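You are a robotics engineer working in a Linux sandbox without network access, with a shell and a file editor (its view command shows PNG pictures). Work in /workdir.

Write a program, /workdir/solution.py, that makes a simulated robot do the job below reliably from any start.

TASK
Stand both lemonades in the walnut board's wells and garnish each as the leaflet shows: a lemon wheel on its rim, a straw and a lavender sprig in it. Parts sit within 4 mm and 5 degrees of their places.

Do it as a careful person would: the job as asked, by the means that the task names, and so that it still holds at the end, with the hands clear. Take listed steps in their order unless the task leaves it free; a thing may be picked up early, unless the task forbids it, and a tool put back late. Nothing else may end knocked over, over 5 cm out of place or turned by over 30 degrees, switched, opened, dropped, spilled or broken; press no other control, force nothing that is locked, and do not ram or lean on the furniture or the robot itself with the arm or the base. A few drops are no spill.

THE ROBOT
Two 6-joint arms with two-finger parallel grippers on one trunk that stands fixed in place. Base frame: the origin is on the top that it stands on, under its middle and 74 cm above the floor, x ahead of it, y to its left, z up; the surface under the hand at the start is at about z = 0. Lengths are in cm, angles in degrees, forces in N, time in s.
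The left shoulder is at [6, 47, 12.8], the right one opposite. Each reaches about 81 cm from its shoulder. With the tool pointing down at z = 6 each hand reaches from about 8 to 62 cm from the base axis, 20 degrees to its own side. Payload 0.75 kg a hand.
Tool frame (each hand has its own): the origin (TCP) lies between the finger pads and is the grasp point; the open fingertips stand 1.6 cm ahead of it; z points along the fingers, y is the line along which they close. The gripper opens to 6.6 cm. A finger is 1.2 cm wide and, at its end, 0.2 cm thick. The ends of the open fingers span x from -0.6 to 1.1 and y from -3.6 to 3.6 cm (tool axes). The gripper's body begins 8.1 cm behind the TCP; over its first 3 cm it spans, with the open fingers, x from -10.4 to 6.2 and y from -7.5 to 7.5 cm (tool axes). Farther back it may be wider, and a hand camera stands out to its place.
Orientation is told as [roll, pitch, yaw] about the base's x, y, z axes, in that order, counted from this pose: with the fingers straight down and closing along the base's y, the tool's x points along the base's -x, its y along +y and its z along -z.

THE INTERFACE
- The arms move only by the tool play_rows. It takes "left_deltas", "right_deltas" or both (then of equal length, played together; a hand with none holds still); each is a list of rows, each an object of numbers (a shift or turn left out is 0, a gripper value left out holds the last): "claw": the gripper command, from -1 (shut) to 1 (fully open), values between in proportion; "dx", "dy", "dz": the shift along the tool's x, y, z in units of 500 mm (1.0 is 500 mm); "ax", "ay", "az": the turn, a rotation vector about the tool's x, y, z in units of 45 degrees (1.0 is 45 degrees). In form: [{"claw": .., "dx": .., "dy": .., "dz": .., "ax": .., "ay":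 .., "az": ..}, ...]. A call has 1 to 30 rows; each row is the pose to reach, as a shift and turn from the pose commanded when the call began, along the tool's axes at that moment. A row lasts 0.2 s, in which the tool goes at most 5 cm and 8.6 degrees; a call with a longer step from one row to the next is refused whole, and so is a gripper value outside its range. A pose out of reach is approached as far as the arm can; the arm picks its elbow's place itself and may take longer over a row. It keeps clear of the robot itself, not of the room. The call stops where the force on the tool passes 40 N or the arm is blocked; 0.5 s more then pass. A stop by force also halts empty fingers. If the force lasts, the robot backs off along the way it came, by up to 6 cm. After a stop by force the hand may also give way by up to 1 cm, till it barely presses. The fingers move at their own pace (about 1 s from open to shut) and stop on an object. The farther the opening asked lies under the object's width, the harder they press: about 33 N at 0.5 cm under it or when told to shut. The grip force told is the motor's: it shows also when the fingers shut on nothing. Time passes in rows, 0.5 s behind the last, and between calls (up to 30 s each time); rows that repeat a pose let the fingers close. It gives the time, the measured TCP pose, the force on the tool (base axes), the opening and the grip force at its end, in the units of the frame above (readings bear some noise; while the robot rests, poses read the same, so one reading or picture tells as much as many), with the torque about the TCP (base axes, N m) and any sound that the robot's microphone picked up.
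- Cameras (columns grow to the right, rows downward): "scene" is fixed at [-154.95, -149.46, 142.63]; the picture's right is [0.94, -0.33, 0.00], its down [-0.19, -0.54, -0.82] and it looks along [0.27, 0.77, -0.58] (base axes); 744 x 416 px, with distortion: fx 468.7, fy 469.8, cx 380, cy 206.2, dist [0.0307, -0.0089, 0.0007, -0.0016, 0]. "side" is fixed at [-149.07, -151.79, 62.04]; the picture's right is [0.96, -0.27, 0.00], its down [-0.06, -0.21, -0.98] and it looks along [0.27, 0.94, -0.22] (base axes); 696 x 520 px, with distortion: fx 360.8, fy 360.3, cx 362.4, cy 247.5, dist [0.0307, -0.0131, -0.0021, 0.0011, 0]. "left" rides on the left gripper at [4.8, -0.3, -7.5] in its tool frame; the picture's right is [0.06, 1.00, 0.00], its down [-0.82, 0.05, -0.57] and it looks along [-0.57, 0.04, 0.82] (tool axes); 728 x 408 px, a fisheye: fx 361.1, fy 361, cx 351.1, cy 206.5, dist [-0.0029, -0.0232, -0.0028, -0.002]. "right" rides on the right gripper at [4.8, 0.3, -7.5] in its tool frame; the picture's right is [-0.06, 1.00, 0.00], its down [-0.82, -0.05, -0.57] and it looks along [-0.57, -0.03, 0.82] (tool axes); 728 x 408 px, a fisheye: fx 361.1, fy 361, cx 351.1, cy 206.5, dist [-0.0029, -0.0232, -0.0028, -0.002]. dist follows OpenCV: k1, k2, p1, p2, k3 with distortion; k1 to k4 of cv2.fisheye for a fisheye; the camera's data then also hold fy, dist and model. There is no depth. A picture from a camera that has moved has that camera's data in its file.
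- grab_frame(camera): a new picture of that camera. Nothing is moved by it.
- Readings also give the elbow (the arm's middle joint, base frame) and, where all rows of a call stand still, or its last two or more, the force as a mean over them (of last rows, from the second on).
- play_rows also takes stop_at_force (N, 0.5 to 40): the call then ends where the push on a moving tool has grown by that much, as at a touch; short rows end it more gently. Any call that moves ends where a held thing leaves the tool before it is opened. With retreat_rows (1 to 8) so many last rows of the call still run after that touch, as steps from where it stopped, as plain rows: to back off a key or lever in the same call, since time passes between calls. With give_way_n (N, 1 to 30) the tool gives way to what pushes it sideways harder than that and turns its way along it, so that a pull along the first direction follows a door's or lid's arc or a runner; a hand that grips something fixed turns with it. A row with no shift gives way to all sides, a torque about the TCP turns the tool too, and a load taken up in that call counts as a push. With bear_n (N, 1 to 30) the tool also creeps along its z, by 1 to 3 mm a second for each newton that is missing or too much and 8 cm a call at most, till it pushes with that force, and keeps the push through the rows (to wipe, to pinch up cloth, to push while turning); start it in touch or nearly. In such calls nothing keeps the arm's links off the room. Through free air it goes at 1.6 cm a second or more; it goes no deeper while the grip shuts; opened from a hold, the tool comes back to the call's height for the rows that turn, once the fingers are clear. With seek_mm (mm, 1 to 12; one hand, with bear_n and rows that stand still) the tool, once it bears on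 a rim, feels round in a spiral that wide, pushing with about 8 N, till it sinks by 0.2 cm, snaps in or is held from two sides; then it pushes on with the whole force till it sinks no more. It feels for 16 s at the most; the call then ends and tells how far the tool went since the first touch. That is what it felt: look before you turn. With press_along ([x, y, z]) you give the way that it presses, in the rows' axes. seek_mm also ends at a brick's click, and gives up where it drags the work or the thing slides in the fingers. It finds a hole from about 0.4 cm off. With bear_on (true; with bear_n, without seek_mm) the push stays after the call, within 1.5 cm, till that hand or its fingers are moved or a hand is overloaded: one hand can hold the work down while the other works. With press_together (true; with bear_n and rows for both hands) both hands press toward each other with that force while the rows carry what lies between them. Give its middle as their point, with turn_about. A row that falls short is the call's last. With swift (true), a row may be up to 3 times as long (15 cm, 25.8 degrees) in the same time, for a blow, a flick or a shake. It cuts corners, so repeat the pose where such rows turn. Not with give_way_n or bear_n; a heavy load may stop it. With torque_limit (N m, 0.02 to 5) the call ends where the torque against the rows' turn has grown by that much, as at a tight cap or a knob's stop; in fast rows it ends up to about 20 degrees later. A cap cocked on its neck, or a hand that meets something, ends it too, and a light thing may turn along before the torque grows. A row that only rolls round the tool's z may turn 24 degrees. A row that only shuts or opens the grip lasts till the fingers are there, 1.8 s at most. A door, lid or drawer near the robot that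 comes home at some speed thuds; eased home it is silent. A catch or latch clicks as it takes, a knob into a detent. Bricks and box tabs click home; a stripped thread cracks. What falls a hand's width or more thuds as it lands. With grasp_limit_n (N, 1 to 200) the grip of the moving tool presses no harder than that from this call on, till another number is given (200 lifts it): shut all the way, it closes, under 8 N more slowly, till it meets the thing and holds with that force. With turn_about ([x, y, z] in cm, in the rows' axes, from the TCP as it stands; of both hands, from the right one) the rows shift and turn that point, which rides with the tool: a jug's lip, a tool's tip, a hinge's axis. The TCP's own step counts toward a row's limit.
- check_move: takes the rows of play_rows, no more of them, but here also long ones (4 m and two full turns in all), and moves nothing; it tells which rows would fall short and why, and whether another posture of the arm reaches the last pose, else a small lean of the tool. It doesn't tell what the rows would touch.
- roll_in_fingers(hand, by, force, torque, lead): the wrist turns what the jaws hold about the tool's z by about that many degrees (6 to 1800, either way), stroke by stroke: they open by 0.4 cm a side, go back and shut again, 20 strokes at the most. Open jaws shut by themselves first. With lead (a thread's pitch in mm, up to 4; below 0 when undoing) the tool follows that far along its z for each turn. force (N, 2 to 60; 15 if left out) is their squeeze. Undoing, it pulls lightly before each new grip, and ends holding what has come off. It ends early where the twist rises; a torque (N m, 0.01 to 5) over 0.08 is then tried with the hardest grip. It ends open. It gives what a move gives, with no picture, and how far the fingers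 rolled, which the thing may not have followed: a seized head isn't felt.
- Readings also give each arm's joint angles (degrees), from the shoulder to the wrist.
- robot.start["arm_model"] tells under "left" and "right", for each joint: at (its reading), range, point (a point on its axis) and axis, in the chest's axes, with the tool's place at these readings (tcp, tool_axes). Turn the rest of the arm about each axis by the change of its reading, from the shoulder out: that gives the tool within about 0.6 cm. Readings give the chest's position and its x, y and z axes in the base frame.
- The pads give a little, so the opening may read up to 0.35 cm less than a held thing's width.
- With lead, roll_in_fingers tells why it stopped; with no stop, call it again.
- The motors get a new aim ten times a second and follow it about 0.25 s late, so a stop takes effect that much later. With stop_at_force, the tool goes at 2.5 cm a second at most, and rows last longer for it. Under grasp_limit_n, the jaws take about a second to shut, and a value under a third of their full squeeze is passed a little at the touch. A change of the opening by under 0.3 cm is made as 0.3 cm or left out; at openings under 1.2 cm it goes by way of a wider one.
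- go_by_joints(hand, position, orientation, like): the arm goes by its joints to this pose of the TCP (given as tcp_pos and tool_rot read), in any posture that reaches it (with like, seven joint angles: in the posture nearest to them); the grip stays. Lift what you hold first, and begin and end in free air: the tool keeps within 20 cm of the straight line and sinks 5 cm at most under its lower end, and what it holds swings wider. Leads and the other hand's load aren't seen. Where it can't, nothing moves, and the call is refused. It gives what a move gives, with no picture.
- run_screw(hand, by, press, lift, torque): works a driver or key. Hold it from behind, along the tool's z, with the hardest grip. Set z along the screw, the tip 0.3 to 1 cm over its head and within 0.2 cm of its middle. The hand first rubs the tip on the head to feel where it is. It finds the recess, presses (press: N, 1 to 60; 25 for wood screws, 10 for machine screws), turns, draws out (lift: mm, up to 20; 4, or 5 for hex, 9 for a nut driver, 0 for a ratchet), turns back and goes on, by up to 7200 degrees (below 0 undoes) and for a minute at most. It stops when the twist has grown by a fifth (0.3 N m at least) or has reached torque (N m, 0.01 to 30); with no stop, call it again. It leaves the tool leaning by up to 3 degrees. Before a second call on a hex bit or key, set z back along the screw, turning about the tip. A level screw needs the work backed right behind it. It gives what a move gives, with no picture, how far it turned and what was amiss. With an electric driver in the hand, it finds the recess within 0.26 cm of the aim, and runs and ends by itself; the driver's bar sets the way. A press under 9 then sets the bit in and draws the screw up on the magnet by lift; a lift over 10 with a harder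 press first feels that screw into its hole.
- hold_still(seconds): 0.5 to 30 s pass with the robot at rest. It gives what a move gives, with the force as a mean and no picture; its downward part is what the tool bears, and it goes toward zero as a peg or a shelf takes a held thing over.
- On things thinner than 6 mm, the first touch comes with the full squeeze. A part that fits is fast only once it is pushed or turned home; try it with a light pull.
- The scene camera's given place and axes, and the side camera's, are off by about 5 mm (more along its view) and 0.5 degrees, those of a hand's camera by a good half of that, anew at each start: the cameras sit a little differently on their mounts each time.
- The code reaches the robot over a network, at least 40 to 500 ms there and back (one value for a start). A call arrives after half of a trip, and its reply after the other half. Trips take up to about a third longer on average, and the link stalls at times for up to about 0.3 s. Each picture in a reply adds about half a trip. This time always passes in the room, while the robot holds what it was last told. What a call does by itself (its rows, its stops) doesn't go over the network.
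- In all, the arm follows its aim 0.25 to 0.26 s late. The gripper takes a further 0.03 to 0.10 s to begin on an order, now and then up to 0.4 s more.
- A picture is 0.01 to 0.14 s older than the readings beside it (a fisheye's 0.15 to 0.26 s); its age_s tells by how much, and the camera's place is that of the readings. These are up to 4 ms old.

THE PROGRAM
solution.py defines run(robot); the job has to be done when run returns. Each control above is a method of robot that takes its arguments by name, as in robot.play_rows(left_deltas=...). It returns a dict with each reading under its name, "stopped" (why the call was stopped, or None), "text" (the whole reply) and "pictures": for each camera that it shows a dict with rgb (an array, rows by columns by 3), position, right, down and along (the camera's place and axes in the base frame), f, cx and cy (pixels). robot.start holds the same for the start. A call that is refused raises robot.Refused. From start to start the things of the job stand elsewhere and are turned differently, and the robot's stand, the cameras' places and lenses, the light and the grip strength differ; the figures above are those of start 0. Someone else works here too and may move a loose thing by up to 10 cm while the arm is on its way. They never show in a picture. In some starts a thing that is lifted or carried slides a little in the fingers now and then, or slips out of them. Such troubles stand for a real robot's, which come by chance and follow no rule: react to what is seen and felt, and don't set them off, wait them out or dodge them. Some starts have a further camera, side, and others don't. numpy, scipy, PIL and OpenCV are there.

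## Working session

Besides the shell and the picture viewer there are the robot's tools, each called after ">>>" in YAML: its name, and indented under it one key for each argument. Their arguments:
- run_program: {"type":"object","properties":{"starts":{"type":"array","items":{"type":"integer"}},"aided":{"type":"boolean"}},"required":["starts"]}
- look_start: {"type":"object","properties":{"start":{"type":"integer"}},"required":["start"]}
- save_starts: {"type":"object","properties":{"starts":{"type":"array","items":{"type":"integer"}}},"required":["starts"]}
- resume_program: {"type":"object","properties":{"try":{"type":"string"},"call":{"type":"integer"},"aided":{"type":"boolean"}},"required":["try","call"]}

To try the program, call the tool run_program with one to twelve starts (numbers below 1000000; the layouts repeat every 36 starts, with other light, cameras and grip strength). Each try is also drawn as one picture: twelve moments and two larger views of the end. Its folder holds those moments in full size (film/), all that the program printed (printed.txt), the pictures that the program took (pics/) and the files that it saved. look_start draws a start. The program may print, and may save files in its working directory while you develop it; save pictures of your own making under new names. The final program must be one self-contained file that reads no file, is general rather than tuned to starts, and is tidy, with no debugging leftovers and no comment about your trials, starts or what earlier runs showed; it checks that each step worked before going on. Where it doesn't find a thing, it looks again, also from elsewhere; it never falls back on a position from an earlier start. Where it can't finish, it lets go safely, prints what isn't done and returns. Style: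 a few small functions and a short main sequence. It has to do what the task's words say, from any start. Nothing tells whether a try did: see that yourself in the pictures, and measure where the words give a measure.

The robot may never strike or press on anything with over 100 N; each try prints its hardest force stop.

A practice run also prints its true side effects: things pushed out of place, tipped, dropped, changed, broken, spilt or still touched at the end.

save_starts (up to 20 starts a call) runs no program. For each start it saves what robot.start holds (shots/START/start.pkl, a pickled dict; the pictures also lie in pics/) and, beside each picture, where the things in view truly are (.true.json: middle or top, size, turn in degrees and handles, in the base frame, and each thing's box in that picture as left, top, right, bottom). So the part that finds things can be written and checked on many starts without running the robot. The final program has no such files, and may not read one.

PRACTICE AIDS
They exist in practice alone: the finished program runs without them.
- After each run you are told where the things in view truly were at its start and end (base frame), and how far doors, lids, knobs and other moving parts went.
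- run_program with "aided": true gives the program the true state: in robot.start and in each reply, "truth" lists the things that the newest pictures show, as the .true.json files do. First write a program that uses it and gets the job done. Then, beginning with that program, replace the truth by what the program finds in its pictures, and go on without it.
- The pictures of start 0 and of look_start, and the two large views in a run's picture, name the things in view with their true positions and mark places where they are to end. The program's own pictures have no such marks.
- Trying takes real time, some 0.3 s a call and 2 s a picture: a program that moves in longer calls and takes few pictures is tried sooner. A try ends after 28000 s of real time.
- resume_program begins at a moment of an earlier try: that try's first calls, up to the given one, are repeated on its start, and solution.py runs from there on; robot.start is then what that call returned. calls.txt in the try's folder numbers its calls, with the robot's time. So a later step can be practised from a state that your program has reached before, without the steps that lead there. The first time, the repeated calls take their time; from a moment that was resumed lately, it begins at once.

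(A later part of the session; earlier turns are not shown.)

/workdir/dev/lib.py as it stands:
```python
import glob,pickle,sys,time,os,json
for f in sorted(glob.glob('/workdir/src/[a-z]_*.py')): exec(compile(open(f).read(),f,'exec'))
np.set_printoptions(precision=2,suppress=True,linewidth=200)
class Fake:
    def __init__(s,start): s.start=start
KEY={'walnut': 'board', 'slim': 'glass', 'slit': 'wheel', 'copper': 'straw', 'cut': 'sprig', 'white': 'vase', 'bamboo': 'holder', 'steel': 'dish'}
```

```bash
cd /workdir; cat src/c_things.py src/d_arm.py
```

```text
# ---------------------------------------------------------------- things
# An outline is a list of curves: points, tangents, outward normals, and a function that tells how much a
# spot looks like that edge (1 and more: enough). It gets at(map, pixels outward) and the pixels to a cm.

def rise(at, name, offset=0.0):
    """How much a map grows outward."""
    return at(name, offset + 0.8) - at(name, offset - 0.8)


def trough(at, name, half):
    """How much lower a map is in a stripe of some half width than on both sides of it."""
    return np.minimum(rise(at, name, half), -rise(at, name, -half))


def prism(eye, rim, normals, up, low, high, count=5):
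    """The outline of a prism as an eye sees it."""
    facing, parts = dot(eye - rim, normals) > 0, []
    for height, out in ((low, -up), (high, up)):
        edge = facing != (dot(eye - height * up, out) > 0)
        parts.append((rim[edge] + height * up, np.cross(up, normals[edge]), np.where(facing[:, None], out, normals)[edge]))
    for i in np.flatnonzero(facing != np.roll(facing, 1)):
        parts.append(line(rim[i] + low * up, rim[i] + high * up, normals[i], count))
    return joined(parts)


def line(a, b, outward, count):
    return np.linspace(a, b, count + 2)[1:-1], np.tile(b - a, (count, 1)), np.tile(outward, (count, 1))


def joined(parts):
    return tuple(map(np.concatenate, zip(*parts)))


def column(low, high, radius, step):
    """Balls [x, y, z, radius] along the z axis."""
    heights = np.linspace(low + radius, high - radius, int(np.ceil((high - low - 2 * radius) / step)) + 1)
    return np.c_[np.outer(heights, Z), np.full(len(heights), radius)]


class Thing:
    """A thing at a pose. Its p is the point by which it is gripped, GRIP above the origin of its shape.

    To find it: its HUE shows over the heights CORE, with RADIUS; at the start p is REST high, it is turned
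    like one of TURNS and known to within SPREAD. A picture of it should show its MARKS. BALLS fill it.
    To take it: the HAND, opened WIDE, leans by one of PITCHES and TILTS, comes from one of SPINS, at their HARMS,
    shuts toward GAP with FORCE and lifts it by LIFT; it may slide down by SLIDES. To set it: SEAT is the place of its
    origin (outward, back, up) from the middle of a glass's foot; the hand comes from one of SIDES, at their COSTS,
    halts at STAGES off that place and lets go DROP above it; it has to end within LEEWAY.
    """
    GRIP, FUZZ, TURNS, LOOSE = 0.0, 0.025, [np.eye(3)], spread(0.6, 3)
    WIDE, FORCE, TILTS, SLIDES, HARMS, COSTS = 3.0, 200, [0], [0], 0, 0
    SPINS = SIDES = np.arange(0, 360, 6)

    def __init__(self, p, R):
        self.p, self.R = p, R

    def place(self, points):
        return self.p + (points - self.GRIP * Z) @ self.R.T

    def local(self, points):
        return (points - self.p) @ self.R + self.GRIP * Z

    def moved(self, change):
        return type(self)(self.p + change[:3], turn(change[3:]) @ self.R)

    def slid(self, up):
        return type(self)(self.p + up * self.R[:, 2], self.R)

    def carried(self, p, R):
        return type(self)(p + R @ self.p, R @ self.R)

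    def seen_from(self, p, R):
        return type(self)(R.T @ (self.p - p), R.T @ self.R)

    def balls(self):
        return self.place(self.BALLS[:, :3]), self.BALLS[:, 3]

    def marks(self):
        return self.MARKS

    def stand(self):
        """What it stands in at the start, as [x, y, radius, bottom, top]."""
        return np.r_[self.p[:2], 0, 0, 0]

    def slumped(self, glass):
        """Other poses in which it may come to rest at a glass."""
        return []


class Fingers(Thing):
    """The open fingers, in tool axes."""

    def outline(self, eye):
        edges = zip(FINGER_EDGES, FINGER_EDGES[1:], (X, -Y, -Y), (14, 6, 16))
        curve = map(finger_points, joined(line(*edge) for edge in edges), (OPEN, 0, 0))
        return [(*curve, lambda at, cm: 18 * rise(at, "blue") * (at("blue", -4) < 0.35))]


class Board(Thing):
    """The board, with its x toward the left well."""
    HALF, CORNER, TOP, FLOOR, WELLS, WELL_RADIUS = np.array([12.5, 6.0]), 2.58, 1.7, 0.8, np.outer([6, -6], X), 2.73
    BALLS = np.array([[x, y, -1.3, 3.0] for x in np.linspace(-9.8, 9.8, 6) for y in (-3.3, 0, 3.3)])
    MARKS = np.array([[x, y, 1.7] for x in (-12, 0, 12) for y in (-5.5, 5.5)])

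    def rim(self, count):
        points = ring(count)[:, :2] * self.HALF
        points /= np.abs(points / self.HALF).max(1, keepdims=True)
        core = np.clip(points, self.CORNER - self.HALF, self.HALF - self.CORNER)
        normals = np.c_[unit(points - core), np.zeros(count)]
        return np.c_[core, np.zeros(count)] + self.CORNER * normals, normals

    def outline(self, eye):
        def edge(at, cm):
            wood = np.maximum(at("warm", -2.5), at("warm", -4.5)) - at("warm", 3) > 0.1
            return 22 * rise(at, "blue") * wood * (at("blue", 3) > 0.25)

        def well_edge(at, cm):
            return 11 * rise(at, "light") * (at("red", 2.5) > 0.1) * (at("red", -4) > 0.1) * (at("yellow", -4) > 0)

        curves = [(*prism(eye, *self.rim(140), Z, 0, self.TOP, 1), edge)]
        for well in self.WELLS:
            far = ring(40)[dot(ring(40), unit(well - eye)) > 0.15]
            curves.append((well + self.TOP * Z + self.WELL_RADIUS * far, np.cross(Z, far), far, well_edge))
        return curves


class Glass(Thing):
    NAME, HUE, CORE, RADIUS, REST = "glass", "drink", (6, 11), 2.0, 11.5
    GRIP, HEIGHT, LEVEL, RIM = 11.5, 15.0, 11.15, 2.8
    BALLS, SPREAD = column(0, 15, 2.9, 2), spread((1, 1, 0.3), 0.2)
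    MARKS = np.vstack([np.outer([0.5, 7], Z), 2.8 * ring(4) + 15 * Z])
    HAND, WIDE, PITCHES, GAP, LIFT, SLIDES = "left", OPEN, (30, 22, 38, 46), 4.9, 4.5, (0, 1.3, 2.6)
    SEAT, STAGES, DROP, LEEWAY = (0, 0, 0), np.outer([4.6, 1.2, 0.35], Z), -0.1, (0.6, 0.6, 0.5)

    def outline(self, eye):
        def rim(at, cm):
            outer, inner = (side * rise(at, "light", side * np.maximum(0.8, 0.09 * cm)) for side in (1, -1))
            return 9 * np.minimum(np.abs(outer), np.abs(inner)) * (outer * inner > 0)

        def wall(at, cm):
            beyond = np.max([np.hypot(6 * rise(at, "light", d), 16 * rise(at, "yellow", d)) for d in (2.5, 4)], 0)
            step = 16 * np.maximum(rise(at, "yellow"), 0) + 6 * np.abs(rise(at, "light"))
            return step * (at("yellow", 2.5) > -0.05) - 0.7 * beyond

        points, along, outward = prism(eye, 2.6 * ring(36), ring(36), Z, 0, self.LEVEL, 14)
        points[:, :2] *= np.interp(points[:, 2:], [0, 10.5, self.LEVEL], [2.47, 2.7, 2.5]) / 2.6
        top = self.HEIGHT * Z + self.RIM * ring(60)
        return [(top, np.cross(Z, ring(60)), ring(60), rim), (points, along, outward, wall)]


class Wheel(Thing):
    """A lemon wheel about its middle, with y across its faces and the slit downward."""
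    NAME, HUE, CORE, RADIUS, REST = "lemon wheel", "lemon", (0.6, 2.2), 0.8, 4.9
    GRIP, TURNS, TILTS, LOOSE = 1.7, about(Z, np.array([-60, 0, 60])), (0, -8, 8, -15, 15), spread(0.6, 0.8)
    SPINS = SIDES = np.array([0, 180])
    BALLS = np.array([[2 * np.cos(a), 0, 2 * np.sin(a), 0.5] for a in np.radians(np.arange(0, 360, 20))])
    SPREAD, MARKS = spread((1, 1, 0.3), (0.5, 0.5, 20)), np.array([[2.4, 0, 0], [-2.4, 0, 0], [0, 0, -2], [0, 0, 0]])
    HAND, PITCHES, FORCE, GAP, LIFT = "right", (35, 28, 42, 20, 50, 10, 58, 0), 2, 0, 4.5
    SEAT, STAGES, DROP, LEEWAY = (2.8, 0, 14.6), np.outer([5, 3.3, 0.5], Z), -0.05, (0.45, 0.36, 0.5)

    def stand(self):
        return np.r_[(self.p + 3.3 * self.R[:, 0] * np.sign(self.R[0, 0]))[:2], 4.8, 0, 3.6]

    def outline(self, eye):
        def edge(at, cm):
            return -7 * rise(at, "yellow") * (at("yellow", -2) > 0.4) * (at("red", -2) < 0.35)

        normals = ring(60)[:, [0, 2, 1]]
        curve = prism(eye, 2.5 * normals, normals, Y, -0.35, 0.35)
        curves = [(*(part[(np.abs(curve[0][:, 0]) > 0.6) | (curve[0][:, 2] > 0)] for part in curve), edge)]
        if abs(unit(eye)[1]) > 0.5:
            face = 0.35 * np.sign(eye[1]) * Y
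            slit = joined(line(face + [0.2 * s, 0, -1.9], face + [0.2 * s, 0, 0.2], -s * X, 7) for s in (1, -1))
            curves.append((*slit, edge))
        return curves


class Stick(Thing):
    """A thing that stays on its foot only if it is let go just so. Its risk weighs how far foot and top are off."""
    PITCHES = 55, 48, 62, 40
    STAGES = np.array([(-5.4, 0, 4), (-5.4, 0, 0.6), (-5.4, 0, 15.5), (0, -0.5, 15.5), (0, -0.5, 1.7)])

    def sunk(self):
        """How much of its length is hidden in the drink, or in what it stands in."""
        foot = self.place(0 * Z)[2]
        return np.clip(((12.2 if foot > 1.4 else 7) - foot) / self.R[2, 2], 0, 12)

    def marks(self):
        return self.MARKS[self.MARKS[:, 2] >= self.sunk()]

    def slumped(self, glass):
        foot = self.place(0 * Z)
        axes = unit(glass.place(2.3 * ring(12) + glass.HEIGHT * Z) - foot)
        return [type(self)(foot + self.GRIP * axis, swing(self.R[:, 2], axis) @ self.R) for axis in axes]


class Straw(Stick):
    NAME, HUE, CORE, RADIUS, REST = "straw", "copper", (7, 19.5), 0.3, 18.9
    GRIP, LENGTH = 18.3, 20.0
    BALLS, SPREAD, MARKS = column(0, 20, 0.45, 1), spread((1, 1, 0.3), 0.7), np.outer([0, 4, 8, 11, 14, 17], Z)
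    HAND, GAP, LIFT = "right", 0.35, 6.5
    SEAT, DROP, LEEWAY = (-0.6, 0.66, 1.2), 0.45, (0.38, 0.38, 1.5)

    @staticmethod
    def risk(foot, top):
        return max(*np.abs(top) / (0.1, 0.1, 0.14), np.hypot(*(top - foot)[:2]) / 0.14)

    def bare(self):
        return BareStraw(self.p, self.R)

    def stand(self):
        return np.r_[self.p[:2], 4, 0, 5]

    def outline(self, eye):
        def edge(at, cm):
            return -8 * rise(at, "warm") * (at("red", -np.maximum(1.5, 0.15 * cm)) > 0.22)

        return [(*prism(eye, 0.4 * ring(16), ring(16), Z, self.sunk(), self.LENGTH, 40), edge)]


class Sprig(Stick):
    """Its stem is too thin to stand on, so its head is leant on the straw's top.

    Their axes are TOUCH apart there, and at least SPAN at the foot. The head slides off unless foot, head and
    straw are in line. The fingers point along that line, to catch it if it does.
    The head bears a squeeze along its x or y, but not between the two.
    """
    NAME, HUE, CORE, RADIUS, REST = "lavender sprig", "bloom", (20.3, 21.9), 0.4, 20.5
    GRIP, LENGTH, TOUCH, SPAN, FUZZ = 21.6, 23.0, 1.06, 1.6, 0.08
    TURNS, SIDES = about(Z, np.arange(0, 360, 60)) @ about(Y, 23) @ about(Z, -19), np.arange(216, 325, 6)
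    HARMS, COSTS = 5 * np.sin(np.radians(2 * Thing.SPINS)) ** 4, ((SIDES - 270) / 15) ** 2
    BALLS, SPREAD = np.vstack([column(0, 17.7, 0.3, 1), column(17.7, 23, 0.6, 1)]), spread((1, 1, 0.3), (3, 3, 25))
    MARKS = np.outer([0, 2, 7, 11, 15, 17, 19], Z)
    HAND, GAP, LIFT = "left", 0.75, 9.5
    SEAT, DROP, LEEWAY = (-0.6, -0.95, 1.2), 0.2, (0.55, 0.55, 1.5)

    @staticmethod
    def risk(foot, top):
        return max(*np.abs(top) / (0.1, 0.08, 0.12), abs(foot[1]) / 0.12, abs(1.5 * top[0] - foot[0]) / 0.08)

    def bare(self):
        return BareStem(self.p, self.R)

    def stand(self):
        return np.r_[self.place(4.9 * Z)[:2], 2.8, 0, 7]

    def outline(self, eye):
        def head(at, cm):
            inside = np.mean([at("yellow", d * cm) for d in (-0.4, -0.2, 0, 0.2, 0.4)], 0)
            return 9 * (np.minimum(at("yellow", -0.75 * cm), at("yellow", 0.75 * cm)) - inside) * (inside < -0.08)

        def stem(at, cm):
            core = np.mean([at("leaf", d * cm) for d in (-0.24, -0.12, -0.06, 0, 0, 0.06, 0.12, 0.24)], 0)
            return 5 * core * (1 - np.minimum(at("leaf", -1.2 * cm), at("leaf", 1.2 * cm))) * (
                1 + np.clip(trough(at, "light", np.maximum(0.8, 0.12 * cm)), 0, 0.3))

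        def end(at, cm):
            return 7 * (at("yellow", 0.25 * cm) - at("yellow", -0.25 * cm)) * (at("yellow", -0.25 * cm) < -0.1)

        side = unit(np.cross(Z, eye))
        ends = joined(line(z * Z - 0.3 * side, z * Z + 0.3 * side, s * Z, 3) for z, s in ((17.6, -1), (22.7, 1)))
        bloom, stalk = line(17.8 * Z, 22.6 * Z, side, 20), line(self.sunk() * Z, 17.6 * Z, side, 44)
        return [(*bloom, head), (*stalk, stem), (*ends, end)]


class BareStraw(Straw):
    """A straw that shows from end to end."""

    def sunk(self):
        return 0


class BareStem(Sprig):
    """A sprig's stem that shows from end to end, with the board behind its foot."""
    FUZZ = 0.01

    def sunk(self):
        return 0

    def outline(self, eye):
        def stem(at, cm):
            half = np.maximum(0.8, 0.1 * cm)
            dark, green = np.maximum([trough(at, "light", half), trough(at, "red", half + 0.5)], 0)
            return 10 * dark * (at("red") < 0) + 40 * green

        def foot(at, cm):
            inside, outside = ([at("red", side * d) for d in (3, 5, 8)] for side in (-1, 1))
            return 20 * rise(at, "red") * (np.min(outside, 0) > np.max(inside, 0) + 0.05)

        side = unit(np.cross(Z, eye))
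        return [(*line(0.2 * Z, 17.5 * Z, side, 100), stem), (*line(-0.07 * (Z + side), -0.07 * (Z - side), -Z, 3), foot)]


KINDS = Glass, Wheel, Straw, Sprig


def varied(views, point, count):
    """Some of the views, near to a point and from directions that differ."""
    sights = np.array([view.p - point for view in views]).reshape(-1, 3)
    apart, chosen = np.ones(len(views)), []
    for _ in range(min(count, len(views))):
        chosen.append(np.argmax(apart / np.linalg.norm(sights, axis=1)))
        apart = np.minimum(apart, np.linalg.norm(unit(sights) - unit(sights[chosen[-1]]), axis=1))
    return [views[i] for i in chosen]


def spot(kind, views, low, high):
    """Things of a kind that stand between two corners, the surest first: where the views agree on their hue."""
    cells = grid(low, high, 0.4)
    heights = kind.REST - kind.GRIP + np.linspace(*kind.CORE, 5)
    points = np.dstack([cells, np.zeros(cells.shape[:2])])[:, :, None] + np.outer(heights, Z)
    votes = count = 0
    for view in views:
        pixels = view.pixels(points)
        shown = view.shows(pixels)
        votes, count = votes + np.mean(view.at(kind.HUE, pixels) * shown, -1), count + shown.mean(-1)
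    score = gaussian_filter(np.maximum(votes / (count + 0.8) - 0.3, 0), kind.RADIUS / 0.8) - 0.02
    fits = []
    for cell in peaks(score, cells, 6, 4):
        p = np.r_[cell, kind.REST]
        near = varied([view for view in views if view.shows(view.pixels(p[None]))[0]], p, 6)
        if len(near) > 1:
            spreads = [STRAY] * len(near) + [kind.SPREAD]
            tries = [measure(near, [kind(p, R)], spreads, (1.5, 0.8, 0.4)) for R in kind.TURNS]
            fits.append(measure(near, max(tries, key=lambda fit: fit.hits.sum()).things, spreads))
    return sorted(fits, key=quality, reverse=True)


def spot_board(view, count=3):
    """Likely poses of the board: a walnut patch of its shape on bright ground."""
    cells = grid((-10, -45), (50, 45), 0.5)
    pixels = view.pixels(np.dstack([cells, np.full(cells.shape[:2], 1.2)]))
    wood, shown = view.at("walnut", pixels), view.shows(pixels)
    bright = (view.at("blue", pixels) > 0.4) * (view.at("red", pixels) < 0.1)
    scores, turns = [], about(Z, np.arange(0, 180, 6))
    for R in turns:
        local = np.abs(grid((-17, -17), (17.1, 17.1), 0.5) @ R[:2, :2])
        inner, outer = (np.all(local < Board.HALF + margin, -1) * 1.0 for margin in (0, 3))
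        scores.append(sum(cv2.filter2D(image * shown, -1, kernel, borderType=cv2.BORDER_CONSTANT) for image, kernel in
                          ((wood - 0.3 - 0.5 * bright, inner), (0.3 * bright - wood, outer - inner))))
    places = np.dstack([cells, np.argmax(scores, 0)])
    return [Board(np.r_[x, y, 0], turns[int(i)]) for x, y, i in peaks(np.max(scores, 0), places, count, 5)]


# ---------------------------------------------------------------- arms

# The hand as balls [x, y, z, radius] in tool axes; the fingers' y is counted from the pad.
FINGER_BALLS = np.array([[0.3, 0.1, 1.1, 0.55], [0.3, 0.4, 0.1, 0.75], [0.2, 0.9, -1.2, 1.0], [0.8, 1.4, -2.7, 1.2],
                         [-0.9, 1.4, -2.7, 1.2], [1.0, 1.6, -4.6, 1.4], [-1.5, 1.6, -4.6, 1.4], [0.6, 2.0, -6.8, 1.8],
                         [-1.5, 2.0, -6.8, 1.8]])
BODY_BALLS = np.array([[-0.4, y, -10.6, 3.0] for y in (-5.2, -1.8, 1.8, 5.2)] + [
    [5.0, 0, -8.3, 1.6], [-8.0, 0, -10.6, 3.0], [-4.5, 0, -11.5, 2.6], [0, 0, -14.5, 4.0], [0, 0, -20, 3.6]])
# Prior spreads of an arm's calibration: six joint offsets, a shift, and a turn of the camera.
CALIBRATION_SPREAD = np.array([1.5, 1.2, 1.2, 3.5, 1.8, 3.5, 0.35, 0.35, 0.25, 0.2, 0.2, 0.2])


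class Arm:
    """One arm: where it truly is, what its camera sees, and how to move it against its joints' friction."""

    def __init__(self, robot, hand):
        self.robot, self.hand = robot, hand
        self.calibration, self.slack = np.zeros(12), np.zeros(6)
        self.held = None  # in tool axes
        self.origin = None  # the poses after and before lifting it
        self.read(robot.start)
        p, R = forward(hand, self.q)[:2]
        self.picture = robot.start["pictures"][hand]
        axes = Rotation.from_matrix(np.array([self.picture[name] for name in ("right", "down", "along")], float).T)
        self.given_mount = self.mount = R.T @ (self.picture["position"] - p), R.T @ axes.as_matrix()

    def call(self, control, **arguments):
        try:
            return getattr(self.robot, control)(**arguments)
        except self.robot.Refused as refusal:
            raise Trouble(f"the {self.hand} arm refuses: {refusal}") from refusal

    def read(self, reply):
        R = Rotation.from_euler("xyz", reply[self.hand + "_tool_rot"], degrees=True).as_matrix() @ DOWN
        self.q = inverse(self.hand, np.array(reply[self.hand + "_tcp_pos"], float), R)
        self.gap, self.squeeze, self.reply = reply[self.hand + "_finger_gap"], reply[self.hand + "_gripper_force"], reply

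    def true_tool(self, q, calibration=None):
        calibration = self.calibration if calibration is None else calibration
        p, R = forward(self.hand, q + calibration[:6])[:2]
        return p + calibration[6:9], R

    def true_mount(self, calibration=None):
        D = turn((self.calibration if calibration is None else calibration)[9:])
        return 1.6 * Z + D @ (self.mount[0] - 1.6 * Z), D @ self.mount[1]

    @property
    def tool(self):
        return self.true_tool(self.q)

    @property
    def pose(self):
        return pose_of(self.hand, *self.tool)

    @property
    def homeward(self):
        return unit((shoulder(self.hand) - self.tool[0]) * [1, 1, 0])

    @property
    def upright_pitch(self):
        """The pitch at which the held thing is upright."""
        return np.degrees(np.arctan2(-self.held.R[0, 2], -self.held.R[2, 2]))

    def joints(self, poses):
        """The readings at which the tool truly has these poses."""
        return inverse(self.hand, poses[..., :3] - self.calibration[6:9], axes_of(poses)) - self.calibration[:6]

    def view_of(self, picture, q, gap):
        view = View(picture, self.true_tool(q), self.true_mount(), gap)
        view.q = q
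        return view

    def look(self):
        self.read(self.call("hold_still", seconds=0.5))
        self.check_hold()
        return self.view_of(self.call("grab_frame", camera=self.hand)["pictures"][self.hand], self.q, self.gap)

    def check_hold(self):
        if self.held and (self.gap < 0.15 or self.squeeze < 0.8):
            thing, self.held = self.held.carried(*self.tool), None
            raise Slipped(self, thing)

    def balls(self, poses, opened=0):
        """Centres and radii of balls that fill the arm, the hand and its load (or the hand opened so wide) at some poses."""
        load, sizes = self.held.balls() if self.held and not opened else (np.zeros((0, 3)), [])
        local = np.vstack([finger_points(FINGER_BALLS[:, :3], opened or self.gap), BODY_BALLS[:, :3], load])
        hand = poses[..., None, :3] + local @ np.swapaxes(axes_of(poses), -1, -2)
        elbow, wrist = forward(self.hand, self.joints(poses))[2:]
        links = [shoulder(self.hand) + t * (elbow - shoulder(self.hand)) for t in (0.8, 1)]
        links += [elbow + t * (wrist - elbow) for t in (0.2, 0.4, 0.6, 0.8)]
        radii = np.r_[np.tile(FINGER_BALLS[:, 3], 2), BODY_BALLS[:, 3], sizes, [3.2] * 6]
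        return np.concatenate([hand, np.stack(links, -2)], -2), radii

    def rows(self, poses):
        """The rows through some poses. Each joint is led by its sag and its friction's dead band, and eased at the end."""
        slack, last, aims = self.slack, self.q, [self.q + FRICTION * self.slack]
        for q in self.joints(poses):
            slack, last = np.clip(slack + (q - last) / 0.05, -1, 1), q
            aims.append(q + FRICTION * slack)
        aims = np.array(aims + [aims[-1], last])
        elbow, wrist = forward(self.hand, aims)[2:]
        aims[:, 1] -= 0.02 * np.linalg.norm((wrist - shoulder(self.hand))[:, :2], axis=1)
        aims[:, 2] -= 0.017 * np.linalg.norm((wrist - elbow)[:, :2], axis=1)
        p, R = forward(self.hand, aims)[:2]
        rows = np.c_[(p[1:] - p[0]) @ R[0] / 50, turned_by(R[0].T @ R[1:]) / 45]
        return {self.hand + "_deltas": [dict(zip(("dx", "dy", "dz", "ax", "ay", "az"), row)) for row in rows.tolist()]}

    def can_follow(self, corners):
        """Whether the robot keeps clear of itself on a way."""
        poses = polyline([self.pose, *corners], 1, 2)
        poses = poses[np.unique(np.linspace(1, len(poses) - 1, 28).astype(int))]
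        return "meet the robot" not in self.call("check_move", **self.rows(poses))["text"]

    def play(self, poses):
        self.read(self.call("play_rows", **self.rows(poses)))
        self.slack = np.clip(0.4 * (self.joints(poses[-1]) - self.q) / FRICTION, -1, 1)
        self.check_hold()
        if self.reply["stopped"]:
            raise Trouble(f"the {self.hand} arm was stopped: {self.reply['stopped']}")
        if np.linalg.norm(self.tool[0] - poses[-1, :3]) > (0.5 if "out of reach" in self.reply["text"] else 1.8):
            raise Trouble(f"the {self.hand} arm falls short of its aim")

    def move(self, *corners, step=2.5):
        """Go straight from corner to corner."""
        poses = polyline([self.pose, *corners], step, 2 * step)[1:]
        for part in np.array_split(poses, int(np.ceil(len(poses) / 27))):
            self.play(part)

    def settle(self, goal, within=0.1, tries=6, step=1.0):
        """Move to a pose and correct till the readings agree with it."""
        for _ in range(tries):
            self.move(goal, step=step)
            p, R = self.tool
            miss = turned_by(R @ axes_of(goal).T)
            if np.all(np.abs(p - goal[:3]) < within) and np.hypot(*miss[:2]) < 0.5 and abs(miss[2]) < 0.8:
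                return

    def grip(self, *gaps, force=None):
        """Bring the fingers to one opening after another."""
        limit = {"grasp_limit_n": force} if force else {}
        rows = [{"claw": float(np.clip(2 * gap / OPEN - 1, -1, 1))} for gap in gaps for _ in range(4)]
        self.read(self.call("play_rows", **{self.hand + "_deltas": rows}, **limit))


def polyline(corners, step, turn_step):
    """Poses along straight lines between corners, evenly spaced."""
    poses = [corners[0]]
    for a, b in zip(corners, corners[1:]):
        n = max(np.linalg.norm((b - a)[:3]) / step, turning(a, b) / turn_step, 1)
        poses += list(np.linspace(a, b, int(np.ceil(n)) + 1)[1:])
    return np.array(poses)


def turning(a, b):
    """An upper bound on the angle through which the tool turns from pose a to pose b."""
    yaw, pitch, tilt = np.moveaxis(np.abs(b - a)[..., 3:], -1, 0)
    lean = np.sin(np.radians(np.maximum(np.abs(a[..., 4]), np.abs(b[..., 4]))))
    return np.sqrt(yaw ** 2 + pitch ** 2 + tilt ** 2 + 2 * yaw * tilt * lean)


def fit_mount(arm, views):
    """Find where the camera sits on the hand, from the open fingers' edges in the mean of some pictures."""
    picture = dict(views[0].picture, rgb=np.mean([view.picture["rgb"] for view in views], 0))
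    view = View(picture, (np.zeros(3), np.eye(3)), arm.given_mount, OPEN)
    view.free[:] = 1
    fit = measure([view], [Fingers(np.zeros(3), np.eye(3))], [spread(0.25, 0.3), FIXED], (0.6, 0.3, 0.15, 0.07, 0.04))
    if fit.hits.sum() > 0.6 * fit.shown.sum():
        arm.mount = fit.views[0].p, fit.views[0].R


def sight_board(view, guesses):
    """Measure a view's camera against the board; None if the board is near none of the guesses.

    Gives the guess, and a function that tells how badly a camera pose and a board go with the picture.
    """
    fits = [measure([view], [guess], [spread(2, 3), FIXED], (2, 1.2, 0.6, 0.3, 0.2)) for guess in guesses]
    fit = max(fits, key=lambda fit: fit.hits.sum() ** 2 / (fit.shown.sum() + 1), default=None)
    if not fit or fit.hits.sum() < max(70, 0.6 * fit.shown.sum()):
        return None
    seen, guess = fit.views[0], fit.things[0]
    eye, axes, lever = seen.p, seen.R, seen.tool[0] - seen.p
    whiten = np.linalg.inv(np.linalg.cholesky(fit.covariance[:6, :6] + np.diag(spread(0.1, 0.2) ** 2)))

    def misfit(p, R, board):
        D = guess.R @ board.R.T @ R @ axes.T
        return whiten @ np.r_[guess.place(board.local(p)) - eye + D @ lever - lever, turned_by(D)]

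    return guess, misfit


def calibrate(arms, sightings, board):
    """Fit both arms' calibrations and the board's pose to all sightings (arm, readings, misfit) of the board."""
    def board_at(x):
        return board.moved(np.r_[x[:2], 0, 0, 0, x[2]])

    def misfits(x):
        rows = [x[3:] / np.tile(CALIBRATION_SPREAD, len(arms))]
        for arm, q, misfit in sightings:
            calibration = x[3:].reshape(-1, 12)[arms.index(arm)]
            (p, R), (eye, axes) = arm.true_tool(q, calibration), arm.true_mount(calibration)
            row = misfit(p + R @ eye, R @ axes, board_at(x))
            rows.append(row / (1 + row @ row / 40) ** 0.25)
        return np.concatenate(rows)

    x = least_squares(misfits, np.concatenate([np.zeros(3)] + [arm.calibration for arm in arms]), max_nfev=12).x
    for arm, calibration in zip(arms, x[3:].reshape(-1, 12)):
        arm.calibration = calibration
    return board_at(x)
```

```bash
cd /workdir; cat src/b_view.py src/e_plan.py
```

```text
# ---------------------------------------------------------------- pictures

# A finger in tool axes, y counted from its pad: the edges that the hand's camera sees, and its hull.
FINGER_EDGES = np.array([[1.71, 2.17, -2.78], [0.86, 0.03, 1.70], [-0.13, -0.01, 1.58], [-2.42, 0.64, -4.70]])
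FINGER_HULL = np.vstack([FINGER_EDGES, [[2.3, 2.7, -5.0], [2.15, 2.65, -3.5], [2.15, 0.6, -3.5], [1.8, 3.2, -6.5],
                                        [-2.9, 0.7, -6.2], [-2.0, 3.4, -7.0], [1.5, 0.6, -7.0]]])
# Hues as ranges of log(red / green) and of log(green / blue) in white light.
HUES = {"walnut": (0.12, 0.55, 0.05, 0.5), "lemon": (-0.1, 0.25, 0.55, 3.0), "copper": (0.32, 0.9, 0.3, 1.3),
        "drink": (0.18, 1.0, -1.0, -0.15), "bloom": (-0.05, 0.32, -1.0, -0.15), "leaf": (-0.6, -0.03, 0.08, 0.9)}


def finger_points(points, gap):
    """Points of both fingers at an opening."""
    return ((points + Y * gap / 2) * np.array([[[1, 1, 1]], [[1, -1, 1]]])).reshape(-1, 3)


def sample(image, pixels):
    return map_coordinates(image, [pixels[..., 1], pixels[..., 0]], order=1, mode="nearest")


class View(Camera):
    """A hand camera's picture with its colour maps and the part of it that the fingers leave free."""
    lag = np.zeros(6)  # how far the thing to be measured was off its present pose when the picture was taken

    def __init__(self, picture, tool, mount, gap):
        super().__init__(picture, *mount)
        hidden = np.zeros(self.size[::-1], np.uint8)
        for hull in finger_points(FINGER_HULL, gap).reshape(2, -1, 3):
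            pixels = self.pixels(np.linspace(hull[:, None], hull[None], 5).reshape(-1, 3))
            cv2.fillConvexPoly(hidden, cv2.convexHull(pixels.astype(np.int32)), 1)
        self.free = 1 - cv2.dilate(hidden, np.ones((7, 7)))
        self.tool, self.gap, self.p, self.R = tool, gap, tool[0] + tool[1] @ mount[0], tool[1] @ mount[1]
        rgb = picture["rgb"].astype(np.float32) + 6
        grey = (rgb.min(2) > 80) & (rgb.max(2) < np.minimum(255, 1.35 * rgb.min(2)))
        if grey.sum() > 500:
            rgb /= np.median(rgb[grey] / rgb[grey].mean(1, keepdims=True), 0)
        red, green, blue = np.log(cv2.GaussianBlur(rgb, (0, 0), 0.7)).transpose(2, 0, 1)
        self.maps = {"light": np.log(rgb.mean(2)), "blue": rgb[..., 2] / 255, "red": red - green, "yellow": green - blue}

    def at(self, name, pixels):
        if name in self.maps:
            return sample(self.maps[name], pixels)
        red, yellow = self.at("red", pixels), self.at("yellow", pixels)
        if name == "warm":
            return red + yellow
        limits = HUES[name]
        inside = np.min([red - limits[0], limits[1] - red, yellow - limits[2], limits[3] - yellow], 0)
        return np.clip(0.5 + inside / 0.1, 0, 1)

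    def shows(self, pixels):
        return self.holds(pixels) & (sample(self.free, pixels) > 0)

    def moved(self, change):
        """This view with the camera shifted and turned about the TCP."""
        other, D, (p, R) = copy(self), turn(change[3:]), self.tool
        other.tool, other.p, other.R = (p + change[:3], D @ R), p + change[:3] + D @ (self.p - p), D @ self.R
        return other


def probe(view, thing, curve, steps):
    """Look across one curve of a thing's outline.

    Gives, for its points in view: where they are, how their pixels move across the curve with them,
    the curve's normals in the picture, and how much each step along these looks like the edge.
    """
    points, along, outward, response = curve
    points = thing.place(points)
    shown = view.shows(view.pixels(points))
    points, along, outward = points[shown], along[shown] @ thing.R.T, outward[shown] @ thing.R.T
    pixels = view.pixels(points)
    slopes = (view.pixels(points[:, None] + 0.01 * np.eye(3)) - pixels[:, None]) / 0.01
    normals = unit(np.einsum("ni,nij->nj", along, slopes))[:, ::-1] * [1, -1]
    normals *= np.sign(np.einsum("ni,nij,nj->n", outward, slopes, normals))[:, None]
    slopes = dot(slopes, normals[:, None])

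    def spots(offset):
        return pixels[:, None] + (steps + offset)[..., None] * normals[:, None]

    strength = response(lambda name, d=0: view.at(name, spots(d)), np.linalg.norm(slopes, axis=1, keepdims=True))
    return points, slopes, normals, np.maximum(strength, 0) * view.shows(spots(0))


def find_edges(view, thing, reach):
    """Seek a thing's outline in a picture, within reach of where it ought to be.

    Gives the outline's points in view, their slopes, how many pixels outward their edges lie
    (nan where there is none), and the number of each point's curve.
    """
    steps = np.linspace(-1, 1, 49) * max(2.5, reach * view.focal[0] / np.linalg.norm(thing.p - view.p))
    parts = [probe(view, thing, curve, steps) for curve in thing.outline(thing.local(view.p))]
    points, slopes, normals, strength = map(np.concatenate, zip(*parts))
    strength = gaussian_filter1d(strength, max(0.5, 0.4 / (steps[1] - steps[0])), axis=1)
    crests = np.sqrt(np.minimum(strength, 4)) * (strength > 1) * (strength == maximum_filter1d(strength, 3, axis=1))
    crests[:, [0, -1]] = 0
    shifts = (np.linspace(0, 1, 9)[:, None, None] * ring(32)[:, :2]).reshape(-1, 2)
    index = np.rint((normals @ shifts.T + 1) * 24).astype(int)
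    votes = np.take_along_axis(gaussian_filter1d(crests, 2.5, axis=1), index, 1).sum(0) * (1 - 0.3 * dot(shifts, shifts))
    crests *= np.exp(-((np.arange(49) - index[:, [np.argmax(votes)]]) / 14) ** 2)
    gaps = np.where(crests.max(1) > 0.05, steps[np.argmax(crests, 1)], np.nan)
    return points, slopes, gaps, np.repeat(range(len(parts)), [len(part[0]) for part in parts])


def spread(shift, angle):
    """How far something may be off its pose: along x, y and z, then about them."""
    return np.r_[np.broadcast_to(shift, 3), np.broadcast_to(angle, 3)] + 1e-4


FIXED, STRAY = spread(0, 0), spread(0.15, 0.25)  # a view to go by, and one from another posture


def measure(views, things, spreads, reaches=(0.8, 0.4, 0.15, 0.08)):
    """Shift and turn views and things, within their spreads, till the outlines lie on the pictures' edges.

    The result has the moved views and things, their covariance, and for each view and thing how many
    points of the outline are in view (shown) and how many lie on an edge (hits).
    """
    n, spreads = len(views), np.concatenate(spreads)
    x = np.zeros(len(spreads))
    for reach in reaches:
        moved = [item.moved(change) for item, change in zip([*views, *things], x.reshape(-1, 6))]
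        rows, notes = [], []
        for i, j in product(range(n), range(n, len(moved))):
            points, slopes, gaps, curves = find_edges(moved[i], moved[j].moved(moved[i].lag * (j == n)), reach)
            row = np.zeros((len(points), len(moved), 6))
            for k, centre, sign in ((i, moved[i].tool[0], -1), (j, moved[j].p, 1)):
                row[:, k] = sign * np.c_[slopes, np.radians(np.cross(points - centre, slopes))]
            pair, scale = i * len(things) + j - n, np.linalg.norm(slopes, axis=1)
            rows.append(row.reshape(len(points), len(x)))
            notes.append(np.c_[gaps, np.hypot(0.4, moved[j].FUZZ * scale), 0.2 * reach * scale, 10 * pair + curves])
        gaps, error, slack, curves = np.vstack(notes).T
        found, pairs = ~np.isnan(gaps), (curves // 10).astype(int)
        step, covariance, misses = solve(np.vstack(rows)[found], gaps[found], error[found], slack[found],
                                         curves[found], x, spreads)
        x = x + step
    moved = [item.moved(change) for item, change in zip([*views, *things], x.reshape(-1, 6))]
    shown, hits = (np.bincount(chosen, minlength=n * len(things)).reshape(n, -1)
                   for chosen in (pairs, pairs[found][np.abs(misses) < 2 * error[found]]))
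    return SimpleNamespace(views=moved[:n], things=moved[n:], covariance=covariance, shown=shown, hits=hits)


def quality(fit, thing=0, views=slice(None)):
    """About the share of a thing's outline that a measurement found in some of its views."""
    return fit.hits[views, thing].sum() / (fit.shown[views, thing].sum() + 30)


def solve(slopes, gaps, error, slack, curves, x, spreads):
    """One robust step of measure. Blur and glare may make each curve as a whole seem a little wider or thinner."""
    member = curves[:, None] == np.unique(curves)
    A, prior = np.c_[slopes, member], np.r_[spreads, np.full(member.shape[1], 0.5)] ** -2
    x, misses = np.pad(x, (0, member.shape[1])), np.zeros(len(gaps))
    trust = 1 / (error ** 2 * np.maximum(1, member @ member.sum(0) / 20))
    for _ in range(6):
        weight = trust / (1 + (misses / np.maximum(error, slack)) ** 2) ** 1.5
        covariance = np.linalg.inv(A.T * weight @ A + np.diag(prior))
        step = covariance @ (A.T @ (weight * gaps) - prior * x)
        misses = gaps - A @ step
    return step[:len(spreads)], covariance[:len(spreads), :len(spreads)], misses


def grid(low, high, step):
    return np.stack(np.meshgrid(*(np.arange(a, b, step) for a, b in zip(low, high)), indexing="ij"), -1)


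def peaks(score, cells, count, apart):
    """The best cells of a score, no two of them close together."""
    score, cells, best = score.ravel().copy(), cells.reshape(score.size, -1), []
    while len(best) < count and score.max() > 0:
        best.append(cells[np.argmax(score)])
        score[np.linalg.norm(cells[:, :2] - best[-1][:2], axis=1) < apart] = 0
    return best


# ---------------------------------------------------------------- planning
# An obstacle is a set of upright cylinders, one a row: [x, y, radius, bottom, top].

TABLE = np.array([[0, 0, 300, -50, 0.0]])
MAST = np.array([[0, 0, 5.2, 0, 12]] + [[2.8 - 0.35 * z, 0, 3.2, z, z + 4] for z in range(12, 70, 4)])
ARM_BASES = np.array([[x, y, radius, 0, top] for x, radius, top in ((6, 8, 17.0), (-7, 8, 9)) for y in (47, -47)])
LEAFLET_ZONE = np.array([[131 + 0.7 * z, 0, 100, 0, z + 3] for z in range(0, 25, 4)])
UNSURVEYED = np.array([[0, 0, 300, 0, 23.0]])
EFFORT = np.array([1, 1, 1, 0.15, 0.15, 0.15])  # weights of a pose's parts in the length of a way
RANDOM = np.random.default_rng(1)


def as_obstacle(centres, radii):
    centres, radii = centres.reshape(-1, 3), np.broadcast_to(radii, centres.shape[:-1]).ravel()
    return np.c_[centres[:, :2], radii, centres[:, 2] - radii, centres[:, 2] + radii]


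def distance_to(obstacle, points, far=8.0):
    """How far each point is from an obstacle, up to far; below 0 inside it."""
    flat, (ox, oy, radius, bottom, top) = points.reshape(-1, 3), obstacle.T
    low, high = np.min([ox - radius, oy - radius, bottom], 1) - far, np.max([ox + radius, oy + radius, top], 1) + far
    near = np.flatnonzero(np.all([(flat[:, i] > low[i]) & (flat[:, i] < high[i]) for i in range(3)], 0))
    x, y, z = flat[near].T.astype(np.float32, order="C")
    least, distances = np.full(len(near), far, np.float32), np.full(len(flat), far, np.float32)
    for ox, oy, radius, bottom, top in obstacle.tolist():
        side, over = np.sqrt((x - ox) ** 2 + (y - oy) ** 2) - radius, np.maximum(bottom - z, z - top)
        corner = np.sqrt(np.maximum(side, 0) ** 2 + np.maximum(over, 0) ** 2)
        least = np.minimum(least, corner + np.minimum(np.maximum(side, over), 0))
    distances[near] = least
    return distances.reshape(points.shape[:-1])


def clearance(arm, poses, obstacles, opened=0):
    """How far the arm stays from each obstacle (last axis) at some poses."""
    centres, radii = arm.balls(poses, opened)
    return np.stack([np.min(distance_to(obstacle, centres) - radii, -1) for obstacle in obstacles], -1)


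def joint_room(arm, poses):
    """Degrees to the nearest joint limit, or to having the wrist right over the shoulder."""
    q = arm.joints(poses)
    lean = q[..., 1] + (q[..., 2] + KINK) / 2
    return np.minimum(np.minimum(q - JOINT_LOW, JOINT_HIGH - q).min(-1), 3 * (lean - 12))


def effort(a, b):
    return np.linalg.norm((a - b) * EFFORT, axis=-1)


def routes(arm, goal, obstacles):
    """Corners of clear ways to the goal, ever more roundabout. A load leans no more on the way than at its ends."""
    start = arm.pose
    ends = clearance(arm, np.array([start, goal]), obstacles)
    room = min(0, *joint_room(arm, np.array([start, goal]))) - 1.5

    def cost(paths, shyness=0.15):
        run = np.pad(np.cumsum(effort(paths[:, 1:], paths[:, :-1]), 1), ((0, 0), (1, 0)))[..., None]
        needed, wished = (np.minimum(ends[0] + k * run, ends[1] + k * (run[:, -1:] - run)) for k in (0.15, shyness))
        clear = clearance(arm, paths, obstacles)
        strain = np.maximum(room - joint_room(arm, paths), 0).max(1)
        strain += np.abs(np.diff(arm.joints(paths), axis=1)).max((1, 2)) > 90
        tight = np.maximum(np.minimum(wished, 3) - clear, 0).max(2)
        safe = (strain == 0) & np.all(clear > np.minimum(needed - 0.25, 1.2), (1, 2))
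        return run[:, -1, 0] + 30 * tight.max(1) ** 2 + 60 * np.mean(tight, 1) + 20 * strain + 100 * ~safe, safe

    price, safe = cost(polyline([start, goal], 1, 3)[None])
    if safe[0] and price[0] < effort(start, goal) + 3:
        yield [goal]
    stray = np.array([6, 6, 5, 25, 10, 8]) * ([1, 1, 1, 1, 0, 0] if arm.held else 1)
    for boldness, shyness in ((1, 0.15), (1.5, 0.4), (2, 0.8)):
        lifted = np.linspace(start, goal, 3) + np.multiply.outer([0, 4, 8, 13, 18], [0, 0, 1, 0, 0, 0])[:, None]
        elite = np.vstack([lifted, np.linspace(start, goal, 5)[None, 1:4]])
        for scale in np.geomspace(boldness, 0.12, 9):
            noise = RANDOM.normal(size=(100, 3, 6)) * (RANDOM.random((100, 3, 1)) < 0.6)
            vias = np.vstack([elite, elite[RANDOM.integers(len(elite), size=100)] + noise * stray * scale])
            corners = np.concatenate([np.tile(start, (len(vias), 1, 1)), vias, np.tile(goal, (len(vias), 1, 1))], 1)
            paths = np.linspace(corners[:, :-1], corners[:, 1:], 8, endpoint=False, axis=2).reshape(len(vias), -1, 6)
            elite = vias[np.argsort(cost(np.concatenate([paths, corners[:, -1:]], 1), shyness)[0])[:10]]
        for vias in elite:
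            if cost(polyline([start, *vias, goal], 0.8, 3)[None])[1][0]:
                yield [*vias, goal]
                break


def travel(arm, goals, obstacles):
    """Go to the first of some goals to which there is a clear way, and tell which it was.

    A goal is a pose, or a pose followed by others that the arm must be able to go on to from there.
    """
    for i, (goal, *beyond) in enumerate(map(np.atleast_2d, goals)):
        for corners in routes(arm, goal, obstacles):
            if arm.can_follow(corners + beyond):
                arm.move(*corners, step=2.0 if arm.held else 3.0)
                return i
    raise Trouble(f"the {arm.hand} arm has no clear way to where it is needed")


def travel_to_best(arm, poses, scores, obstacles):
    best = np.argsort(-scores)[[rank for rank in (0, 1, 2, 4, 8, 16, 32, 64, 128) if rank < len(scores)]]
    return best[travel(arm, poses[best], obstacles)]


def run_up(arm, near, goal, obstacles):
    """A clear pose about a near one, from which all joints have to slide to the goal, so that none sticks short."""
    poses = near + np.array([[0, 0, up, yaw, 0, 0] for up in (0, 1) for yaw in (-6, -3, 0, 3, 6)])
    sliding = np.min(np.abs(arm.joints(poses) - arm.joints(goal)) / FRICTION, 1)
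    tight = np.maximum(1.5 - clearance(arm, poses, obstacles), 0).sum(1) + (joint_room(arm, poses) < 0)
    return poses[np.argmax(sliding - 10 * tight)]


def vantages(arm, points, distance, obstacles, screens, count=20000):
    """The present pose and random ones, if clear, from which the hand's camera looks toward some points.

    Gives the poses, the camera's places, and which of the points each one shows.
    """
    eye = View(arm.picture, (np.zeros(3), np.eye(3)), arm.true_mount(), arm.gap)
    pitch, sway = (arm.upright_pitch, [175, 12, 12]) if arm.held else (15, [175, 50, 60])
    angles = RANDOM.uniform(-1, 1, (count, 3)) * sway + [-65 * SIDE[arm.hand], pitch, 0]
    rays = eye.rays(RANDOM.uniform([0.25, 0.1], [0.75, 0.8], (count, 2)) * eye.size)
    target = eye.p + rays * RANDOM.uniform(*distance, (count, 1))
    offsets = np.einsum("nij,nj->ni", axes_of(np.pad(angles, ((0, 0), (3, 0)))), target)
    poses = np.vstack([arm.pose, np.c_[points.mean(0) - offsets, angles]])
    poses = poses[joint_room(arm, poses) > 2]
    poses = poses[clearance(arm, poses, obstacles).min(-1) > 2.5]
    pixels = eye.pixels((points - poses[:, None, :3]) @ axes_of(poses))
    seen = eye.holds(pixels, 14) & eye.shows(pixels)
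    keep = np.argsort(-seen.sum(1), kind="stable")[:900]
    poses, seen = poses[keep], seen[keep]
    eyes = poses[:, :3] + axes_of(poses) @ eye.p
    sights = np.linspace(eyes[:, None], points + 4 * unit(eyes[:, None] - points), 16)
    for screen in screens:
        seen &= distance_to(screen, sights, 0.1).min(0) > 0
    if not seen.any():
        raise Trouble(f"the {arm.hand} hand has nowhere to look from")
    return poses, eyes, seen
```

```bash
cd /workdir; ls runs | tail -30; ls runs/085_start63; cat runs/085_start63/printed.txt | head -20; cat dev/grips.py; cat dev/offline.py
```

```text
069_start40
070_start40
071_start40
072_start40
073_start48
074_start48
075_start48
076_start48
077_start48
078_start48
079_start48
080_start48
081_start48
082_start48
083_start48
084_start48
085_start38
085_start47
085_start57
085_start58
085_start59
085_start60
085_start61
085_start63
085_start64
085_start65
085_start69
085_start71
087_start48
088_start48
calls.txt
film
film.png
pics
printed.txt
solution.py
the glass has slipped out of the fingers
the glass is not clearly seen at its place
the glass is not clearly seen at its place
the glass is not clearly seen at its place
the glass is not where it was
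the glass is not clearly seen at its place
the glass is not clearly seen at its place
the glass is not clearly seen at its place
the glass is not clearly seen at its place
Not done: the left glass is not seen in its place.
Not done: the left lemon wheel is not seen in its place.
Not done: the left straw is not seen in its place.
Not done: the left lavender sprig is not seen in its place.
import sys,glob
run=sys.argv[1]
calls=[l.split() for l in open(f'/workdir/runs/{run}/calls.txt') if l.split() and l.split()[0].isdigit()]
pics=sorted((f.split('/')[-1][:-4] for f in glob.glob(f'/workdir/runs/{run}/pics/*.png') if not f.split('/')[-1].startswith('000')),key=lambda f:int(f.split('_')[0]))
k=0;out=[];t0=0
for c in calls:
    n,t,name=int(c[0]),float(c[1]),c[3]
    if name=='grab_frame':
        out.append(f'[{n}:{pics[k] if k<len(pics) else "?"}]');k+=1
    elif name=='play_rows': out.append(f'p{t-t0:.1f}')
    elif name=='check_move': out.append('c')
    t0=t
    if n<int(sys.argv[2]): out=[]
print(k,len(pics));print(' '.join(out))
"""Rebuild a calibrated Cell from the pictures of a plain run: cell, V = load(RUN); V(n, gap) -> View"""
exec(open('/workdir/dev/lib.py').read())
def load(run):
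    n=run.split('start')[1];cell=Cell(Fake(pickle.load(open(f'/workdir/shots/{n}/start.pkl','rb'))))
    files={int(f.split('/')[-1].split('_')[0]):f for f in glob.glob(f'/workdir/runs/{run}/pics/*.png') if '/000_' not in f}
    def V(k,gap=OPEN):
        f=files[k];arm=cell.arms[f[:-4].split('_')[-1]];d=json.load(open(f[:-3]+'json'));d['rgb']=cv2.imread(f)[...,::-1].copy()
        A=Rotation.from_matrix(np.array([d['right'],d['down'],d['along']]).T).as_matrix();R=A@arm.given_mount[1].T
        v=arm.view_of(d,inverse(arm.hand,np.array(d['position'])-R@arm.given_mount[0],R),gap);v.k,v.arm=k,arm;return v
    cache=f'/tmp/cal_{run}.pkl'
    if os.path.exists(cache): state=pickle.load(open(cache,'rb'))
    else:
        sightings=[];views={h:[] for h in cell.arms}
        for k in sorted(files):
            v=V(k);arm=v.arm
            if len(sightings)>=18: break
            s=sight_board(v,([cell.board]+spot_board(v,1)) if views[arm.hand] else spot_board(v));views[arm.hand].append(v)
            if s:
                sightings.append((arm,v.q,s[1]));fit_mount(arm,views[arm.hand]);cell.board=calibrate(list(cell.arms.values()),sightings,cell.board or s[0])
        state=dict(board=(cell.board.p,cell.board.R),**{h:(a.calibration,a.mount) for h,a in cell.arms.items()});pickle.dump(state,open(cache,'wb'))
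    cell.board=Board(*state['board'])
    for h,a in cell.arms.items(): a.calibration,a.mount=state[h]
    V.keys=sorted(files)
    return cell,V
```

```bash
cd /workdir; for r in runs/085_* runs/048_*; do echo "== $r"; grep -v '^$' $r/printed.txt | cut -c1-140 | head -14; done
```

```text
== runs/085_start38
the glass has slipped out of the fingers
== runs/085_start47
== runs/085_start57
== runs/085_start58
the lemon wheel is not clearly seen at its place
the lemon wheel is not clearly seen at its place
the lemon wheel is not clearly seen at its place
the lemon wheel is not clearly seen at its place
the lemon wheel is not clearly seen at its place
the lemon wheel is not clearly seen at its place
the lemon wheel is not clearly seen at its place
the lemon wheel is not clearly seen at its place
the lemon wheel is not clearly seen at its place
the straw is not where it was
the straw is not where it was
the board is not where it was
the straw is not clearly seen at its place
the board is not where it was
== runs/085_start59
the right lavender sprig is not in its place
== runs/085_start60
== runs/085_start61
the lemon wheel did not go into its place
the left straw is not in its place
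the right lavender sprig is not in its place
== runs/085_start63
the glass has slipped out of the fingers
the glass is not clearly seen at its place
the glass is not clearly seen at its place
the glass is not clearly seen at its place
the glass is not where it was
the glass is not clearly seen at its place
the glass is not clearly seen at its place
the glass is not clearly seen at its place
the glass is not clearly seen at its place
Not done: the left glass is not seen in its place.
Not done: the left lemon wheel is not seen in its place.
Not done: the left straw is not seen in its place.
Not done: the left lavender sprig is not seen in its place.
== runs/085_start64
the glass has slipped out of the fingers
the left straw is not in its place
== runs/085_start65
the right straw is not in its place
the right lavender sprig is not in its place
the right straw is not in its place
== runs/085_start69
the lemon wheel did not go into its place
the left straw is not in its place
== runs/085_start71
== runs/048_start36
the right lavender sprig is not in its place
the right lavender sprig is not in its place
== runs/048_start39
the lemon wheel has slipped out of the fingers
the straw is not where it was
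the straw is not where it was
the right lavender sprig is not in its place
== runs/048_start40
== runs/048_start42
== runs/048_start45
== runs/048_start46
the left lavender sprig is not in its place
== runs/048_start48
the lemon wheel has slipped out of the fingers
the lavender sprig has slipped out of the fingers
the right lavender sprig is not in its place
== runs/048_start49
== runs/048_start50
the right lavender sprig is not in its place
== runs/048_start52
the right lavender sprig is not in its place
== runs/048_start53
no glass is to be seen
== runs/048_start54
the left straw is not in its place
the right lavender sprig is not in its place
```

```bash
cd /workdir; cmp solution.py old/final_B.py && echo same; for r in 085_start63 085_start64 085_start38; do echo "== $r"; sed -n 1,3p runs/$r/calls.txt | cut -c1-200; grep -n -i "left the\|slip\|stopp" runs/$r/calls.txt | head -5 | cut -c1-250; done; sed -n 300,306p runs/085_start63/calls.txt | cut -c1-200
```

```text
same
== 085_start63
1 2.0 s play_rows
2 3.9 s play_rows
3 4.3 s check_move
== 085_start64
1 1.7 s play_rows
2 3.4 s play_rows
3 3.6 s check_move
== 085_start38
1 1.9 s play_rows
2 3.9 s play_rows
3 4.2 s check_move
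300 621.0 s hold_still
301 621.4 s grab_frame
302 622.8 s check_move
303 629.3 s play_rows
304 629.8 s check_move
305 634.5 s play_rows
306 636.4 s play_rows
```

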